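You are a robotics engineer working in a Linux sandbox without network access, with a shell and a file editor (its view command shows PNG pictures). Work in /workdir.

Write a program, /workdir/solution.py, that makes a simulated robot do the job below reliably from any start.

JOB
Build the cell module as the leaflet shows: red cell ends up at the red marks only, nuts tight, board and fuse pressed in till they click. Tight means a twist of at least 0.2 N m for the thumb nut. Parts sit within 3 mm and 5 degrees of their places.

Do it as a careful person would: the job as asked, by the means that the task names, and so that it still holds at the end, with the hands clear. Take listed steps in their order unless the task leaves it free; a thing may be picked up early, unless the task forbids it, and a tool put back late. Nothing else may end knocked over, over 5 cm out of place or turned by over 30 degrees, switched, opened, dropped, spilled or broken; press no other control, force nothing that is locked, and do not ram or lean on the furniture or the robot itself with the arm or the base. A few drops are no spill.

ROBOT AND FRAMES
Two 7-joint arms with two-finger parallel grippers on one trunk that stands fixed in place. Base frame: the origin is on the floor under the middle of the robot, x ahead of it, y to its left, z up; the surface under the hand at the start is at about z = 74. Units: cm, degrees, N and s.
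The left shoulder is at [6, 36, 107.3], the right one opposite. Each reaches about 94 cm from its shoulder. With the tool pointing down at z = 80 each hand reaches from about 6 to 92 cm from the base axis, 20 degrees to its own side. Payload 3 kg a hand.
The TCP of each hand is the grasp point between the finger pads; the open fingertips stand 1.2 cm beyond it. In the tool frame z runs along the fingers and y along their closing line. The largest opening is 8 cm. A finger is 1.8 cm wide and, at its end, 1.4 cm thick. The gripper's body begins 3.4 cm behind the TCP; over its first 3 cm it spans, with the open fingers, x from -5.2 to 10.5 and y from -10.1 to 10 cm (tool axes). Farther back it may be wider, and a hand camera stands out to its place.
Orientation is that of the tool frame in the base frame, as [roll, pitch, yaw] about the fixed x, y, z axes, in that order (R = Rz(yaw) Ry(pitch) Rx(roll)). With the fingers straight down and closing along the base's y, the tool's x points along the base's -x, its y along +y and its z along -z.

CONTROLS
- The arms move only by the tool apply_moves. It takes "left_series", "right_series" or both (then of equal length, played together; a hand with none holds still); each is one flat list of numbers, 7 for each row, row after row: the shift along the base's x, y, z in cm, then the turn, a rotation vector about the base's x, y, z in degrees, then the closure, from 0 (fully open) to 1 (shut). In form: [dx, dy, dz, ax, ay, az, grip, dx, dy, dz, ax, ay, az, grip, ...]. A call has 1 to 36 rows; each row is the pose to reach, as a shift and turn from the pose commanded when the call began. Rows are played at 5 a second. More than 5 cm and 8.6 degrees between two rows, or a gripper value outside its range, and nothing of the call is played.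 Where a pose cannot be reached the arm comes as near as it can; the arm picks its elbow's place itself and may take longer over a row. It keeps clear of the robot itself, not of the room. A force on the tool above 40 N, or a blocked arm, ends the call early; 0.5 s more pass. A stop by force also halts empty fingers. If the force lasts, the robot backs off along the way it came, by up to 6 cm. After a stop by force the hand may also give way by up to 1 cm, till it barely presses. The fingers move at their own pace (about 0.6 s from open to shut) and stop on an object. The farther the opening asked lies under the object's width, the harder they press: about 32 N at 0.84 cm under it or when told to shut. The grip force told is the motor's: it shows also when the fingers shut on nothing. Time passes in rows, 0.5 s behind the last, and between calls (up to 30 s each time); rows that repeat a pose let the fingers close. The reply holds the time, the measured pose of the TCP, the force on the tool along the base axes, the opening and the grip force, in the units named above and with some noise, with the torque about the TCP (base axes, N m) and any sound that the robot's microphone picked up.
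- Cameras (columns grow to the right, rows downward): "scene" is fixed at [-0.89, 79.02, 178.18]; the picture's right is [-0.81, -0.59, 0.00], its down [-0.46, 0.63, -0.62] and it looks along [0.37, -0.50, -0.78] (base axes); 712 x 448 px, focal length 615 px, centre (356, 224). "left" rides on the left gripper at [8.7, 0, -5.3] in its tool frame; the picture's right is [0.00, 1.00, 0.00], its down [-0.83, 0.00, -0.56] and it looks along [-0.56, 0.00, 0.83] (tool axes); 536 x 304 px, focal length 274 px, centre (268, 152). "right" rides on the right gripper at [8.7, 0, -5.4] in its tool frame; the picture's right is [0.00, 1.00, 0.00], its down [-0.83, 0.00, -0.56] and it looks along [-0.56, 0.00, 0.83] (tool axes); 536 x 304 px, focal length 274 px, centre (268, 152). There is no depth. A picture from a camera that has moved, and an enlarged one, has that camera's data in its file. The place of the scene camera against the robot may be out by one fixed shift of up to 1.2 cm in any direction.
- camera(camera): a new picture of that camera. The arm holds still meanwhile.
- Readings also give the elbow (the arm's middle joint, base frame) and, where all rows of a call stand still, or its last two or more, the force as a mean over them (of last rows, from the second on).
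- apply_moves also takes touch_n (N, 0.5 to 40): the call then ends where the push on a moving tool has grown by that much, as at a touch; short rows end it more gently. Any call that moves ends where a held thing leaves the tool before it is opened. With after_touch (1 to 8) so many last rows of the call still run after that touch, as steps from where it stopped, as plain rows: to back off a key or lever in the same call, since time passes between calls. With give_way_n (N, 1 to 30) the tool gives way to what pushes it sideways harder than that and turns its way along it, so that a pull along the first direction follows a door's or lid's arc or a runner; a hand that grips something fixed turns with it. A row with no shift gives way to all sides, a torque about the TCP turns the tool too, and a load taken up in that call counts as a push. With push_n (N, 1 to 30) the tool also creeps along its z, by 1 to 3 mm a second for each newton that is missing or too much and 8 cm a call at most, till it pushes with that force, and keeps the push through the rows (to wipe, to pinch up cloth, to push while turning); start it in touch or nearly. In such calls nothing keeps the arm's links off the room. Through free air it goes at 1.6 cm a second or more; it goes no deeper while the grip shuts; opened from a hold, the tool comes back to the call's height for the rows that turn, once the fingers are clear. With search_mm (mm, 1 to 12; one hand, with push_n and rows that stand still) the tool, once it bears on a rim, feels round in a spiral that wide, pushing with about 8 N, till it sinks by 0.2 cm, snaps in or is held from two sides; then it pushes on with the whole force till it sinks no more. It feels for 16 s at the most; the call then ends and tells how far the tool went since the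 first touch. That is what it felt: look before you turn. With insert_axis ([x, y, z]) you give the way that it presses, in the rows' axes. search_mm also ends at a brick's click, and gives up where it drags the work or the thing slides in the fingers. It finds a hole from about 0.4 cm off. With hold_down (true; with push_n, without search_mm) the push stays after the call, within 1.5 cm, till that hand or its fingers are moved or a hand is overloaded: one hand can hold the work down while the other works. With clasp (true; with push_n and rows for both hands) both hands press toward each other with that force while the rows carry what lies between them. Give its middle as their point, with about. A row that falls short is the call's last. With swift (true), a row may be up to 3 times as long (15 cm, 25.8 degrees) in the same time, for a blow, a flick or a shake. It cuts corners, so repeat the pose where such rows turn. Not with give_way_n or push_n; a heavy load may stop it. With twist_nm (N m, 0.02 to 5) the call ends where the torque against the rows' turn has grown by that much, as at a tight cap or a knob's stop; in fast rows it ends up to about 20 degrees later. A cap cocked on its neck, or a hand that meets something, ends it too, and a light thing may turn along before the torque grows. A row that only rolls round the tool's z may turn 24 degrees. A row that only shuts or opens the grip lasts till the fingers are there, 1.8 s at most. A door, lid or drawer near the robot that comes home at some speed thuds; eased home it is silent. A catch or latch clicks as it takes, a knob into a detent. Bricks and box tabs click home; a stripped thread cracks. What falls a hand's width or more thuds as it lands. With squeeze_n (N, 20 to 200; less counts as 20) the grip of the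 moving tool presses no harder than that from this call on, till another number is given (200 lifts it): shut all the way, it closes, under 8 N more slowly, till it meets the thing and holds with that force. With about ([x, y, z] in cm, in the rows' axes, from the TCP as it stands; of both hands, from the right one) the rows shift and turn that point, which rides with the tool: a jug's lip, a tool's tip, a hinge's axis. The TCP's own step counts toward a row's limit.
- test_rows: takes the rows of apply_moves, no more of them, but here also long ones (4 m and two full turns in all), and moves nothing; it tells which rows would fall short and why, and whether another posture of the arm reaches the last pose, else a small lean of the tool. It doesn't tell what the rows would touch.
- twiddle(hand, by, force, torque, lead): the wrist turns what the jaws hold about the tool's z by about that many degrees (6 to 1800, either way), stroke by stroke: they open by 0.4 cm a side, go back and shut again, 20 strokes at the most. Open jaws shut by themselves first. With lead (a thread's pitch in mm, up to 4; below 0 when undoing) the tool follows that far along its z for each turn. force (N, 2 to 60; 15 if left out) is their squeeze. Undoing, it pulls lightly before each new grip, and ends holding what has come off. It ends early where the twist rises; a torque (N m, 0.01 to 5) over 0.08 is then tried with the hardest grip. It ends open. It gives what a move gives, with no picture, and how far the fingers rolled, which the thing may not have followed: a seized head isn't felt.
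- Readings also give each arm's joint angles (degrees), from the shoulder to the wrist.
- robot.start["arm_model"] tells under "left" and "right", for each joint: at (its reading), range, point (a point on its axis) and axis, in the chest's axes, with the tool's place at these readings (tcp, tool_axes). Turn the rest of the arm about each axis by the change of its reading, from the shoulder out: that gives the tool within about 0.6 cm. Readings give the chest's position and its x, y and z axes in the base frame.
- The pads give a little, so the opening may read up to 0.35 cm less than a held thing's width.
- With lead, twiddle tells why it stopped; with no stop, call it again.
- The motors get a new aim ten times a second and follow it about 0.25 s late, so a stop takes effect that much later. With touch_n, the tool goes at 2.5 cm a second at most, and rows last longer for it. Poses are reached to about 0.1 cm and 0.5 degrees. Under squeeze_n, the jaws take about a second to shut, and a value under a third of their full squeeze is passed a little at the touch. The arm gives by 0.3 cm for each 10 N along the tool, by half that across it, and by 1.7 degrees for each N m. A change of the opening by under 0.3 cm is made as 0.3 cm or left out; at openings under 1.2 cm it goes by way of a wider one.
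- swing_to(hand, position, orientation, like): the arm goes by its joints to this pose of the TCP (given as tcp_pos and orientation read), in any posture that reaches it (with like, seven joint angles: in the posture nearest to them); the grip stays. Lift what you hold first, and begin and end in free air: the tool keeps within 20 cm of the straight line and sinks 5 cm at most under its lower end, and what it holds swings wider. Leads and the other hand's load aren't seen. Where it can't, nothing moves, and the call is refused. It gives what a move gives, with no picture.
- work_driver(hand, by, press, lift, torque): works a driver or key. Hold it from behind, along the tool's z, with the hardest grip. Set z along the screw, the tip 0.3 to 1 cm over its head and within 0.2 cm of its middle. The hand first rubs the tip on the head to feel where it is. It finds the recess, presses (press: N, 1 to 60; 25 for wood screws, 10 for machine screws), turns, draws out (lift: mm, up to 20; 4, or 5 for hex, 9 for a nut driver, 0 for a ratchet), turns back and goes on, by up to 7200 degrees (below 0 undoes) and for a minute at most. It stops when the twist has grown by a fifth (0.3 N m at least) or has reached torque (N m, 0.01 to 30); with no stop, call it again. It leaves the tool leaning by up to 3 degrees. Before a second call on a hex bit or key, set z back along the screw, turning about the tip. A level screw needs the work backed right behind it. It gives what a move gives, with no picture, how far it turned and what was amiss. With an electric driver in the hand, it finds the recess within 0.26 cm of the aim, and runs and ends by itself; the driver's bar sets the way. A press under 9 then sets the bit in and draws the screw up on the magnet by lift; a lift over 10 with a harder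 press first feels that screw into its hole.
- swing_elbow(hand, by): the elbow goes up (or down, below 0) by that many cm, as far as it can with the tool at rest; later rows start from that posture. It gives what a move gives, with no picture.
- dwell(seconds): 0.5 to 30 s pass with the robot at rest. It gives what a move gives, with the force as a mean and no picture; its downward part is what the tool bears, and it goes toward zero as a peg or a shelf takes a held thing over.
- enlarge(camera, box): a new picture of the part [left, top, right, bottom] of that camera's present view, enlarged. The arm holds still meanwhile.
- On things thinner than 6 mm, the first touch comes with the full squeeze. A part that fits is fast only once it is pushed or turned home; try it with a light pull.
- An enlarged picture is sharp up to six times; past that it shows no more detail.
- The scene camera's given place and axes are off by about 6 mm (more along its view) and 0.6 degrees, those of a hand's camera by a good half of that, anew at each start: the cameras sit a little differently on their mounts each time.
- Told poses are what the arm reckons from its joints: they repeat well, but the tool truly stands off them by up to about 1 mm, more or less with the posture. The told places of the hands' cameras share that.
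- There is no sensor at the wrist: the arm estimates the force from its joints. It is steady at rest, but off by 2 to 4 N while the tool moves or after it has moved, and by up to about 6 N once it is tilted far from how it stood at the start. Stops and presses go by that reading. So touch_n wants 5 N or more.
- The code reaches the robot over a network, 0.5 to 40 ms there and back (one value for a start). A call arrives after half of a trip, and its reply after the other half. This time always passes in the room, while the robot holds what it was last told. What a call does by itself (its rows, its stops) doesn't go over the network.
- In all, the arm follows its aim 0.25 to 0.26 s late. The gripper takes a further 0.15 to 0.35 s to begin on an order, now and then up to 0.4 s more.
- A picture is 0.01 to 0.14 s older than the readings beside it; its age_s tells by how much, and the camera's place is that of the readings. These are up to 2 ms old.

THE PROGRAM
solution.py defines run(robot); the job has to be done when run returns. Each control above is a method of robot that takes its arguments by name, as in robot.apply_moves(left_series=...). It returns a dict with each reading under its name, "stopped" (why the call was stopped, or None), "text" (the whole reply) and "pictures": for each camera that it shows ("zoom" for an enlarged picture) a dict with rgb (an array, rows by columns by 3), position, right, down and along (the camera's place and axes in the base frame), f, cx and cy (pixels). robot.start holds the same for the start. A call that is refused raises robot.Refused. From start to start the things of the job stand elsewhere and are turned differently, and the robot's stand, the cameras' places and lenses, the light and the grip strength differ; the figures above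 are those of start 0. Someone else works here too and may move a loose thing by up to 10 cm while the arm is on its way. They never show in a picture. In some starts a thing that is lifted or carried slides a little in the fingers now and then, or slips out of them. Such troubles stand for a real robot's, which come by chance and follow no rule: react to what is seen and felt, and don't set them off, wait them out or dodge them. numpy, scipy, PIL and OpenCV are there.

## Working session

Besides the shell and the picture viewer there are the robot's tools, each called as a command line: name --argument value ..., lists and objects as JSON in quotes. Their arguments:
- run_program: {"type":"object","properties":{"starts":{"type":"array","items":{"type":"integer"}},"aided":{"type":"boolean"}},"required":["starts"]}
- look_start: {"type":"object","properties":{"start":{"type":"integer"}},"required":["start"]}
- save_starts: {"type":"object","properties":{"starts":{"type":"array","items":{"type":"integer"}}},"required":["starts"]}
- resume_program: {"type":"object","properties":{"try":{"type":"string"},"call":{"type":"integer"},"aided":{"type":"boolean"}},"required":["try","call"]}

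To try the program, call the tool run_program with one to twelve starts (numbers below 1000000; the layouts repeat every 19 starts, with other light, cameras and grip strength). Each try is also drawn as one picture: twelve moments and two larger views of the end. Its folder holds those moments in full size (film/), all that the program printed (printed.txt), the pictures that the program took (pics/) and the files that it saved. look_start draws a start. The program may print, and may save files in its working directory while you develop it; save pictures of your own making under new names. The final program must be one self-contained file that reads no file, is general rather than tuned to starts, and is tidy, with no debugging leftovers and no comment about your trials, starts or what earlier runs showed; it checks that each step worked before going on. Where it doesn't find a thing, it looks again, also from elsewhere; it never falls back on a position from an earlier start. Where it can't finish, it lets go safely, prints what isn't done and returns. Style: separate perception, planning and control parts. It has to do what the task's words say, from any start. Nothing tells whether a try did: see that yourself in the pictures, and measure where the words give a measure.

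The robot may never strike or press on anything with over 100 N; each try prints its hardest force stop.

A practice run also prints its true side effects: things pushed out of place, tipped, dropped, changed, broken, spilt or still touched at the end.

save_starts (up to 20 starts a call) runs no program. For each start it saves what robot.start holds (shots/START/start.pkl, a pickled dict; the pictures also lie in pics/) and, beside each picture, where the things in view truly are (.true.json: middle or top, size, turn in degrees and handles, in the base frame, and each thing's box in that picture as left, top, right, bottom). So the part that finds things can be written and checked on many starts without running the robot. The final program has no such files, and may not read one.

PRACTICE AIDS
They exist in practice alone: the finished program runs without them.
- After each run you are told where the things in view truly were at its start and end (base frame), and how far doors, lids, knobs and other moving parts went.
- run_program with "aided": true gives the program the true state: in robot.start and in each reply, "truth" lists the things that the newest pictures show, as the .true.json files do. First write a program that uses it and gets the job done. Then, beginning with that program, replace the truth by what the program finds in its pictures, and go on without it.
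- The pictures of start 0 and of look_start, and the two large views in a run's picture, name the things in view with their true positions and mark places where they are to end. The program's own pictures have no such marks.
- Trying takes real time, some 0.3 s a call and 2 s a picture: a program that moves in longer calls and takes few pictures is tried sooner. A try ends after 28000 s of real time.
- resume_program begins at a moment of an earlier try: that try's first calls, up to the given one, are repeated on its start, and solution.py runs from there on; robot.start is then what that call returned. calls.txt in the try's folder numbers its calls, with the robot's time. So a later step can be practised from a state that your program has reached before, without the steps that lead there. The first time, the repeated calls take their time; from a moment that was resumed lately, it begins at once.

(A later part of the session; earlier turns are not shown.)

View /workdir/v/a.png

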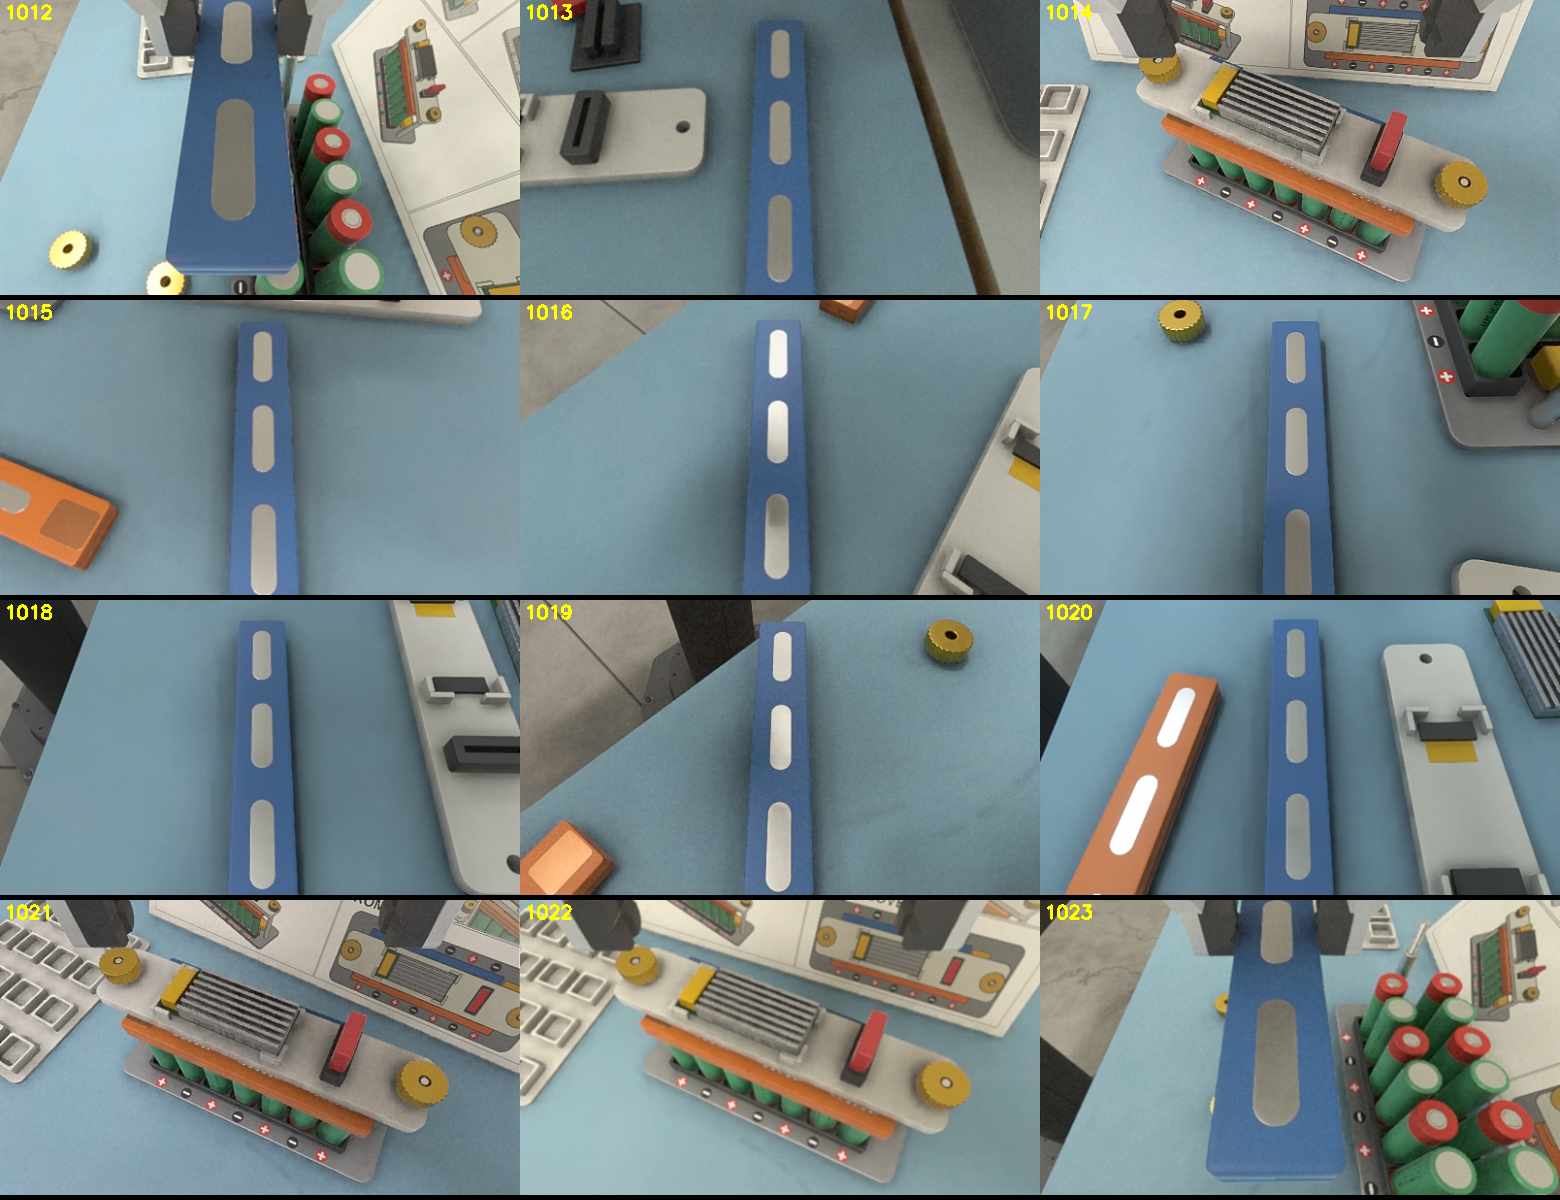

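```bash
cd /workdir && cmp solution.py solution_086.py && echo same && wc -l solution.py && cat dev/polar.py && ls -d runs/* tries/* 2>/dev/null | tail -5; ls
```

```text
same
2564 solution.py
import sys,glob,cv2,numpy as np,os,json
ims=[]
for d in sorted(glob.glob('/workdir/runs/%s_*'%sys.argv[1])):
    fs=sorted(glob.glob(d+'/pics/*.png'),key=lambda f:int(os.path.basename(f).split('_')[0]))
    best=None
    for k,f in enumerate(fs):
        if k<80 or 'zoom' not in f: continue
        im=cv2.imread(f).astype(float)+14;h,w=im.shape[:2]
        b,g,r=np.log(im).transpose(2,0,1)
        blue=((b-r>.7)&(b-g>.3))[int(h*.45):,int(w*.4):int(w*.6)].mean();green=((g-r>.35)&(g-b>.2)).mean()
        if blue>.3 and green>.01: best=f;break
    im=cv2.imread(best or fs[-1]);im=(255*(im/255.)**.75).astype(np.uint8)[::-1,::-1];s=min(520/im.shape[1],300/im.shape[0]);im=cv2.resize(im,None,fx=s,fy=s,interpolation=cv2.INTER_AREA)
    if best and len(sys.argv)>2:
        im=cv2.imread(fs[fs.index(best)-int(sys.argv[2])]);im=(255*(im/255.)**.75).astype(np.uint8)[::-1,::-1];s=min(520/im.shape[1],300/im.shape[0]);im=cv2.resize(im,None,fx=s,fy=s,interpolation=cv2.INTER_AREA)
    c=np.zeros((300,520,3),np.uint8);c[:im.shape[0],:im.shape[1]]=im;cv2.putText(c,d.split('start')[1],(4,18),0,.6,(0,255,255),2);ims.append(c)
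while len(ims)%3: ims.append(ims[0]*0)
cv2.imwrite('/workdir/v/a.png',np.vstack([np.hstack(ims[i:i+3]) for i in range(0,len(ims),3)]))
runs/086_start1019
runs/086_start1020
runs/086_start1021
runs/086_start1022
runs/086_start1023
__pycache__
dev
pics
runs
shots
solution.py
solution_086.py
src
src_bak_079
src_bak_084
start0
v
```

```bash
cd /workdir && sed -n 1,420p solution.py
```

```text
"""Builds the battery cell module that the leaflet shows.

The file has five parts: geometry, part models, perception, planning and control, and the job.
Lengths are in cm, angles in degrees and forces in N. A pose is a 4 x 4 matrix in the base frame.
"""
import copy
import functools
import itertools
from collections import namedtuple

import cv2
import numpy as np
from scipy.linalg import block_diag
from scipy.ndimage import gaussian_filter, maximum_filter
from scipy.optimize import differential_evolution
from scipy.spatial import cKDTree
from scipy.spatial.transform import Rotation

# ======================================================================================
# Geometry
# ======================================================================================

TABLE_Z = 74.0
UP = np.array([0.0, 0.0, 1.0])


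def shift(x=0.0, y=0.0, z=0.0):
    pose = np.eye(4)
    pose[:3, 3] = x, y, z
    return pose


def turn(x=0.0, y=0.0, z=0.0):
    """The pose of a rotation vector."""
    pose = np.eye(4)
    pose[:3, :3] = Rotation.from_rotvec([x, y, z], degrees=True).as_matrix()
    return pose


def flat_pose(x, y, yaw, z=TABLE_Z):
    return shift(x, y, z) @ turn(z=yaw)


def inverse(pose):
    result = np.eye(4)
    result[:3, :3] = pose[:3, :3].T
    result[:3, 3] = -pose[:3, :3].T @ pose[:3, 3]
    return result


def apply(pose, points):
    return np.asarray(points, float) @ pose[:3, :3].T + pose[:3, 3]


def rotation_between(start, end):
    """The rotation vector, in base axes, that takes one pose's axes to another's."""
    return Rotation.from_matrix(end[:3, :3] @ start[:3, :3].T).as_rotvec(degrees=True)


def aligning(start, end):
    """The least turn that takes one direction to another."""
    axis = np.cross(unit(start), unit(end))
    return turn(*unit(axis) * np.degrees(np.arctan2(length(axis), unit(start) @ unit(end))))


def heading(vector):
    return float(np.degrees(np.arctan2(vector[1], vector[0])))


def yaw_of(pose):
    return heading(pose[:3, 0])


def tilt_of(pose):
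    return float(np.degrees(np.arccos(np.clip(pose[2, 2], -1, 1))))


def wrap(angle):
    return (angle + 180.0) % 360.0 - 180.0


def length(vector):
    return float(np.linalg.norm(vector))


def unit(vectors):
    return np.asarray(vectors) / np.maximum(np.linalg.norm(vectors, axis=-1, keepdims=True), 1e-9)


def raised(pose, height):
    return shift(z=height) @ pose


def tool_pose(point, yaw=0.0, lean=0.0):
    """A pose of the TCP. At yaw 0 the hand camera is on the robot's side of the fingers;
    a positive lean lifts the camera, so that it looks down more steeply."""
    return shift(*point) @ turn(z=yaw) @ turn(y=lean) @ turn(y=180)


# ======================================================================================
# Part models
# ======================================================================================

# Colour in even light, and how far its log brightness and its hue may stray.
PAINTS = {
    "table": ((102, 135, 162), 0.55, 0.11), "plate": ((95, 95, 100), 0.45, 0.11),
    "black": ((52, 53, 55), 0.45, 0.12), "wall": ((50, 51, 54), 0.45, 0.14), "hole": ((35, 36, 38), 0.50, 0.20),
    "red": ((172, 52, 52), 0.50, 0.32), "green": ((66, 130, 88), 0.50, 0.19), "pcb": ((35, 80, 52), 0.50, 0.20),
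    "silver": ((175, 173, 171), 0.55, 0.14), "steel": ((125, 130, 136), 0.70, 0.14), "fins": ((89, 90, 93), 0.45, 0.11),
    "yellow": ((198, 150, 40), 0.50, 0.32), "brass": ((168, 124, 36), 0.60, 0.32),
    "orange": ((205, 105, 56), 0.40, 0.20), "copper": ((200, 118, 72), 0.50, 0.22), "blue": ((56, 94, 160), 0.40, 0.15),
    "dim orange": ((160, 80, 42), 0.45, 0.20), "dim blue": ((42, 72, 124), 0.45, 0.15),
    "white": ((192, 189, 185), 0.30, 0.10), "tray": ((130, 128, 126), 0.40, 0.10), "rim": ((140, 139, 137), 0.50, 0.10),
    "paper": ((205, 200, 194), 0.45, 0.12), "unknown": ((100, 100, 100), 9.0, 9.0),
}
PAINT_INDEX = {name: index for index, name in enumerate(PAINTS)}
PAINT_RGB = np.array([paint[0] for paint in PAINTS.values()], float)
PAINT_SPREAD = np.array([(brightness, hue, hue) for _, brightness, hue in PAINTS.values()], np.float32)
VAGUE = np.isin(list(PAINTS), ["wall", "steel", "rim", "unknown"])  # only strong hues show an edge beside these
FILM = 0.004

Prism = namedtuple("Prism", "outline low high paint pose sharp", defaults=[True])


def box(x0, x1, y0, y1, low, high, paint, corner=0.0, pose=None):
    """A block; its upright edges may be rounded."""
    corners = [(x1, y1), (x0, y1), (x0, y0), (x1, y0)]
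    outline = corners
    if corner:
        outline = []
        for quarter, (x, y) in enumerate(corners):
            angles = np.radians(90 * quarter + np.linspace(0, 90, 4))
            middle = np.array([x, y]) - corner * np.sign([np.cos(angles[1]), np.sin(angles[1])])
            outline += list(middle + corner * np.column_stack([np.cos(angles), np.sin(angles)]))
    return Prism(np.array(outline, float), low, high, paint, np.eye(4) if pose is None else pose)


def disc(x, y, radius, low, high, paint):
    sides = 24 if radius > 0.8 else 16
    angles = np.arange(sides) * 2 * np.pi / sides
    radius = radius * 3 / (1 + 2 * np.cos(np.pi / sides))
    return Prism(np.column_stack([x + radius * np.cos(angles), y + radius * np.sin(angles)]), low, high, paint, np.eye(4))


def blunt(*prisms):
    """Prisms that hide what lies behind them, but whose own edges are too faint to fit to."""
    return [prism._replace(sharp=False) for prism in prisms]


def strung(start, end, spacing):
    count = max(1, round(length(end - start) / spacing))
    return start + (end - start) * (np.arange(count)[:, None] + 0.5) / count


class Shape:
    """A rigid union of convex prisms, with points sampled along its edges."""

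    def __init__(self, prisms, spacing=0.25):
        self.prisms = prisms
        self.paint = np.array([PAINT_INDEX[prism.paint] for prism in prisms])
        self.solid = np.array([prism.high - prism.low > 0.05 for prism in prisms])
        most = max(len(prism.outline) for prism in prisms) + 2
        self.normals = np.zeros((len(prisms), most, 3))
        self.offsets = np.full((len(prisms), most), 1e6)
        corners, edges, wire = [], [], []
        for index, prism in enumerate(prisms):
            count = len(prism.outline)
            low, high = (apply(prism.pose, np.column_stack([prism.outline, np.full(count, z)]))
                         for z in (prism.low, prism.high))
            up = prism.pose[:3, 2]
            sides = unit(np.cross(np.roll(low, -1, 0) - low, up))
            self.normals[index, :count + 2] = np.vstack([sides, up, -up])
            self.offsets[index, :count + 2] = np.append((sides * low).sum(1), [up @ high[0], -up @ low[0]])
            corners.append(np.vstack([low, high]))
            own = [(high[i - 1], high[i], up, sides[i - 1], False) for i in range(count)]
            if self.solid[index]:
                own += [(low[i - 1], low[i], -up, sides[i - 1], False) for i in range(count)]
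                own += [(low[i], high[i], sides[i - 1], sides[i], True) for i in range(count)]
                wire += [corners[-1]] + [strung(start, end, 0.7) for start, end, *_ in own]
            if prism.sharp and not VAGUE[self.paint[index]]:
                edges += own
        self.wire = np.vstack(wire)
        self.low, self.high = self.wire.min(0), self.wire.max(0)
        self.bounds = np.array(list(itertools.product(*zip(self.low, self.high))))
        self.radius = np.linalg.norm(self.wire, axis=1).max()
        self.centres = np.array([(c.min(0) + c.max(0)) / 2 for c in corners])
        self.radii = np.array([np.linalg.norm(c - m, axis=1).max() for c, m in zip(corners, self.centres)])
        self.edges = edges
        samples = [(point, unit(end - start), *faces) for start, end, *faces in edges
                   for point in strung(start, end, spacing)]
        if samples:
            self.points, self.tangents, self.face_a, self.face_b, self.upright = map(np.array, zip(*samples))

    def cast(self, origin, rays):
        """For unit rays from one origin: distance to the first hit, its paint and its normal."""
        depth, paint, normal = np.full(len(rays), np.inf), np.zeros(len(rays), int), np.zeros((len(rays), 3))
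        towards = self.centres - origin
        along = rays @ towards.T
        ray, prism = np.nonzero((towards ** 2).sum(1) - along ** 2 < self.radii ** 2)
        if not len(ray):
            return depth, paint, normal
        slope = np.einsum("pkj,pj->pk", self.normals[prism], rays[ray])
        reach = (self.offsets - self.normals @ origin)[prism] / np.where(np.abs(slope) < 1e-9, 1e-9, slope)
        entries = np.where(slope <= -1e-9, reach, -np.inf)
        enter, leave = entries.max(1), np.where(slope > -1e-9, reach, np.inf).min(1)
        hits = np.nonzero((enter < leave) & (enter > 0))[0]
        hits = hits[np.argsort(-enter[hits])]
        depth[ray[hits]] = enter[hits]
        paint[ray[hits]] = self.paint[prism[hits]]
        normal[ray[hits]] = self.normals[prism[hits], entries[hits].argmax(1)]
        return depth, paint, normal

    def skin(self):
        """Some hundred points spread evenly over the outside, with their paints and normals."""
        random, found = np.random.default_rng(0), []
        middle, size = (self.low + self.high) / 2, length(self.high - self.low) / 2
        for eye in middle + 20 * size * unit(random.normal(size=(100, 3))):
            rays = unit(middle + random.uniform(-size, size, (100, 3)) - eye)
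            depth, paint, normal = self.cast(eye, rays)
            hit = np.isfinite(depth)
            found.append((eye + depth[hit, None] * rays[hit], paint[hit], normal[hit]))
        points, paints, normals = (np.concatenate(column) for column in zip(*found))
        chosen = random.permutation(len(points))[:240]
        return points[chosen], paints[chosen], normals[chosen]

    def clearance(self, points, most):
        """A lower bound of the nearest point's distance from the shape, up to most; negative inside it."""
        points = points[((points > self.low - most) & (points < self.high + most)).all(1)]
        near = np.linalg.norm(points[:, None] - self.centres, axis=2) < self.radii + most
        point, prism = np.nonzero(near & self.solid)
        heights = np.einsum("pkj,pj->pk", self.normals[prism], points[point]) - self.offsets[prism]
        return heights.max(1).min(initial=most)


PITCH, ROW_Y, POCKET_FLOOR, POCKET_RIM = 2.48, 1.955, 0.6, 2.0
STUD_X, BAR_Z, STUD_TOP, THREAD_PITCH = 10.22, 8.52, 10.8, 0.1
CELL_LENGTH, CELL_RADIUS, CELL_FOOT = 7.0, 1.04, 0.73
STRIP_HEIGHT, STRIP_WIDTH = 1.38, 2.78
BAR_HEIGHT, BAR_WIDTH, BOARD_X, PAD_TOP, HOLDER_X, HOLDER_TOP = 0.9, 4.82, -2.03, 1.13, 5.59, 2.1
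NUT_HEIGHT, NUT_RADIUS, BOARD_HEIGHT, BOARD_WIDTH = 1.4, 1.27, 1.3, 3.4
FUSE_WIDTH, FUSE_HEIGHT, FUSE_THICKNESS, BLADE_LENGTH = 2.9, 2.0, 0.9, 1.1
TRAY_FLOOR, STAND_TOP = 0.4, 1.56

Pocket = namedtuple("Pocket", "x y red_up")
POCKETS = [Pocket((place - 3) * PITCH, y, place % 2 == 0)
           for y, count in ((-ROW_Y, 7), (ROW_Y, 6)) for place in range(count)]


def base_prisms():
    """x runs toward the end with the yellow key, and the key is on the short row's side."""
    prisms = [*blunt(box(-11.6, 11.6, -4.58, 4.58, 0.0, POCKET_FLOOR, "plate", corner=1.0)),
              box(6.48, 8.52, 0.94, 2.98, POCKET_FLOOR, 2.04, "yellow", corner=0.12)]
    inner, outer = 1.14, 1.36
    for x, y, red_up in POCKETS:
        prisms += [disc(x, y, 0.65, CELL_FOOT - FILM, CELL_FOOT, "plate"),
                   disc(x, np.sign(y) * 3.95, 0.5, 0.68, 0.68 + FILM, "red" if red_up else "black"),
                   box(x + inner, x + outer, y - inner, y + inner, POCKET_FLOOR, POCKET_RIM, "wall")]
        prisms += blunt(disc(x, y, 1.03, 0.68, 0.68 + FILM, "red" if red_up else "wall"))
    for y, last in ((-ROW_Y, 3 * PITCH), (ROW_Y, 2 * PITCH)):
        first = -3 * PITCH
        prisms += [box(first - outer, last + outer, y - outer, y - inner, POCKET_FLOOR, POCKET_RIM, "wall"),
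                   box(first - outer, last + outer, y + inner, y + outer, POCKET_FLOOR, POCKET_RIM, "wall"),
                   box(first - outer, first - inner, y - inner, y + inner, POCKET_FLOOR, POCKET_RIM, "wall")]
    for x in (-STUD_X, STUD_X):
        prisms += [disc(x, 0, 0.53, POCKET_FLOOR, BAR_Z, "steel"), disc(x, 0, 0.32, BAR_Z, STUD_TOP, "steel")]
    return prisms


def cell_prisms():
    """The origin is the cell's middle, and z points to its red end."""
    return [disc(0, 0, CELL_RADIUS, -3.49, 2.34, "green"), disc(0, 0, CELL_RADIUS, 2.34, 3.5, "red"),
            disc(0, 0, 0.79, -3.49 - FILM, -3.49, "silver"), *blunt(disc(0, 0, 0.5, 3.5, 3.5 + FILM, "silver"))]


def strip_prisms(cells, first_link, paint):
    """A strip has a socket for each cell in its underside, and three links on top."""
    ribs, depth, inner, outer = (np.arange(cells + 1) - cells / 2) * PITCH, 0.6, 1.15, STRIP_WIDTH / 2
    half = ribs[-1] + 0.115
    prisms = [box(-half, half, -outer, outer, depth, STRIP_HEIGHT - 0.04, paint, corner=0.1),
              *blunt(box(ribs[0], ribs[-1], -inner, inner, depth - FILM, depth, "dim " + paint)),
              box(-half, half, -outer, -inner, 0.0, depth, paint), box(-half, half, inner, outer, 0.0, depth, paint),
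              *(box(x - 0.115, x + 0.115, -inner, inner, 0.0, depth, paint) for x in ribs)]
    for x in first_link + 2 * PITCH * np.arange(3):
        prisms.append(box(x - 1.78, x + 1.78, -0.52, 0.52, STRIP_HEIGHT - 0.04, STRIP_HEIGHT, "silver", corner=0.51))
    return prisms


def long_strip_prisms():
    """x points away from the end with the copper square."""
    square = box(-8.3, -6.6, -0.85, 0.85, STRIP_HEIGHT - 0.04, STRIP_HEIGHT, "copper")
    return strip_prisms(7, -1.5 * PITCH, "orange") + blunt(square)


def bar_prisms():
    """x points to the end with the fuse holder."""
    top = BAR_HEIGHT
    prisms = [box(-11.35, 11.35, -BAR_WIDTH / 2, BAR_WIDTH / 2, 0.0, top, "white", corner=0.8),
              box(-5.94, -4.97, -1.39, 1.39, top, PAD_TOP, "black"), box(0.9, 1.87, -1.39, 1.39, top, PAD_TOP, "black"),
              box(-4.97, -3.89, -1.15, 1.15, top, top + FILM, "yellow"),
              box(HOLDER_X - 0.67, HOLDER_X + 0.67, -1.78, 1.78, top, HOLDER_TOP, "black", corner=0.15),
              box(HOLDER_X - 0.16, HOLDER_X + 0.16, -1.35, 1.35, HOLDER_TOP, HOLDER_TOP + FILM, "hole")]
    prisms += [disc(x, 0, 0.35, top, top + FILM, "hole") for x in (-STUD_X, STUD_X)]
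    for along, across in itertools.product((-1, 1), repeat=2):
        for (x0, x1), (y0, y1) in (((4.26, 4.56), (0.8, 2.05)), ((3.2, 4.26), (1.75, 2.05))):
            prisms += blunt(box(*sorted(BOARD_X + along * np.array([x0, x1])), *sorted([across * y0, across * y1]),
                                top, 1.74, "white"))
    return prisms


def board_prisms():
    """x points away from the yellow connector."""
    half = BOARD_WIDTH / 2
    return [box(-4.19, 4.19, -half, half, 0.0, 0.19, "pcb"), box(-2.58, 4.19, -half, half, 0.19, BOARD_HEIGHT, "fins"),
            box(-4.01, -2.89, -1.39, 1.39, 0.19, 1.07, "yellow", corner=0.08)]


def fuse_prisms():
    """The origin is where the blades leave the body; they point along -z."""
    return [box(-1.44, 1.44, -0.43, 0.43, 0.03, FUSE_HEIGHT - 0.03, "red", corner=0.1),
            box(0.46, 1.24, -0.04, 0.04, -BLADE_LENGTH, 0.03, "silver"),
            box(-1.24, -0.46, -0.04, 0.04, -BLADE_LENGTH, 0.03, "silver")]


def stand_prisms():
    """The slot for the fuse runs along x."""
    return [box(-2.49, 2.49, -1.97, 1.97, 0.0, 0.35, "black"),
            box(-1.97, 1.97, 0.21, 0.88, 0.35, STAND_TOP, "black"), box(-1.97, 1.97, -0.88, -0.21, 0.35, STAND_TOP, "black")]


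def nut_prisms():
    return [disc(0, 0, NUT_RADIUS, 0.46, NUT_HEIGHT, "brass"), disc(0, 0, 0.33, -FILM, NUT_HEIGHT + FILM, "hole"),
            *blunt(disc(0, 0, 0.7, 0.0, 0.46, "brass"))]


def tray_prisms():
    prisms = [box(-9.74, 9.74, -8.23, 8.23, 0.0, TRAY_FLOOR, "tray", corner=0.6)]
    for x, y in itertools.product(np.arange(-7.5, 8, 5), np.arange(-6, 7, 4)):
        prisms += [box(x + a, x + b, y + c, y + d, TRAY_FLOOR, 1.5, "rim") for a, b, c, d in
                   ((-1.45, 1.45, -1.45, -1.15), (-1.45, 1.45, 1.15, 1.45), (-1.45, -1.15, -1.15, 1.15), (1.15, 1.45, -1.15, 1.15))]
    return prisms


def leaflet_prisms():
    """The origin is the middle of its foot. It leans back toward x, and the space under it counts as filled."""
    return [box(0.0, 0.3, -21.1, 21.1, 0.15, 31.5, "paper", pose=turn(y=29.5)),
            Prism(np.array([(0.3, 0.0), (16.0, 0.0), (16.0, 27.4)]), -21.0, 21.0, "unknown", turn(x=90))]


class Kind:
    """A sort of thing: its shape, how many there are, and the turns in which it can rest.

    symmetry is the smallest turn about its own z that leaves it the same; 0 stands for any turn.
    """

    def __init__(self, name, prisms, count=1, symmetry=360, rests=(np.eye(4),), spacing=0.2):
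        self.name, self.count, self.symmetry = name, count, symmetry
        self.shape = Shape(prisms, spacing)
        self.rests = [raised(rest, -apply(rest, self.shape.wire)[:, 2].min()) for rest in rests]


LEAFLET = Kind("leaflet", leaflet_prisms(), spacing=0.5)
BASE = Kind("base", base_prisms(), spacing=0.25)
TRAY = Kind("tray", tray_prisms(), symmetry=180, spacing=0.4)
BAR = Kind("clamp bar", bar_prisms())
LONG_STRIP = Kind("long strip", long_strip_prisms(), rests=[np.eye(4), turn(x=180)])
SHORT_STRIP = Kind("short strip", strip_prisms(6, -2 * PITCH, "blue"), symmetry=180, rests=[np.eye(4), turn(x=180)])
CELL = Kind("cell", cell_prisms(), count=len(POCKETS), symmetry=0, rests=[np.eye(4), turn(x=180), turn(y=90)])
BOARD = Kind("board", board_prisms(), spacing=0.15)
STAND = Kind("fuse stand", stand_prisms(), symmetry=180, spacing=0.12)
FUSE = Kind("fuse", fuse_prisms(), symmetry=180, rests=[turn(x=90)], spacing=0.1)
NUT = Kind("nut", nut_prisms(), count=2, symmetry=0, spacing=0.12)
PARTS = (BAR, LONG_STRIP, SHORT_STRIP, CELL, BOARD, FUSE, NUT)


def finger_prisms(opening, margin=0.0):
    """The two fingers in the tool frame: each a pad, and a root that flares outward behind it."""
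    tip, thick, half = 1.2 + margin, 1.4 + margin, 0.9 + margin
    pad = np.array([(0.0, tip), (0.0, -0.5), (thick, -0.5), (thick, tip)])
    root = np.array([(0.0, -0.5), (0.0, -3.4), (thick + 1.2, -3.4), (thick + 1.2, -2.2), (thick, -0.5)])
    return [Prism(outline, -half, half, "unknown", turn(z=side) @ shift(x=opening / 2 - margin / 2) @ turn(x=90))
            for side in (90, -90) for outline in (pad, root)]


def pad_prisms():
    """The black pads of the wide open fingers and their white backs, as the hand's own camera sees them."""
    root = np.array([(4.96, -0.39), (5.86, -3.4), (6.6, -3.4), (6.6, -2.2), (5.4, -0.39)])
    prisms = []
    for side in (1, -1):
        inner, pad, back = (box(-1.08, 0.88, *sorted((side * y0, side * y1)), -0.39, 1.03, paint)
                            for y0, y1, paint in ((3.9, 4.4, "black"), (4.4, 4.96, "black"), (4.96, 5.4, "white")))
        prisms += [pad, *blunt(inner, back, Prism(root, -0.9, 0.88, "white", turn(z=90 * side) @ turn(x=90)))]
    return prisms


def hand_prisms(opening, margin):
    """The fingers, and with a margin the palm, its box, the camera on its stalk and the wrist."""
    blocks = [(-2.2, 2.2, 10.1, -8.0, -3.4, 1.2), (-3.2, 3.2, 9.6, -10.5, -6.4, 2.5), (-5.2, -2.2, 1.8, -10.0, -4.55, 0.0),
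              (2.2, 7.5, 1.2, -8.5, -5.8, 0.0), (-6.0, 6.0, 6.0, -28.0, -10.5, 5.0)]
    camera = np.array([(9.55, -4.7), (7.5, -6.0), (7.5, -7.8), (10.5, -7.8), (10.5, -6.2)]) + margin * np.array([0.5, 1.0])
    return finger_prisms(opening) + [Prism(camera, -2.2 - margin, 2.2 + margin, "unknown", turn(x=90))] + [
        box(x0 - margin, x1 + margin, -half - margin, half + margin, low - margin, high + margin, "unknown", corner)
        for x0, x1, half, low, high, corner in blocks]

# ======================================================================================
# Perception: pictures and model fitting
# ======================================================================================

def colour_space(rgb):
    """Log colours as (damped brightness, red-green, yellow-blue): shadows change little in it."""
    mix = np.array([[0.35, 0.35, 0.35], [0.707, -0.707, 0.0], [0.408, 0.408, -0.816]], np.float32)
    return np.log(np.asarray(rgb, np.float32) + 14.0) @ mix.T


def shaded(paint, upward):
    """The colour of paints, given by index, on faces whose normals point that far upward."""
    return colour_space(PAINT_RGB[paint] * (0.55 + 0.45 * np.clip(upward, 0, 1))[..., None])


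def nudged(pose, step):
```

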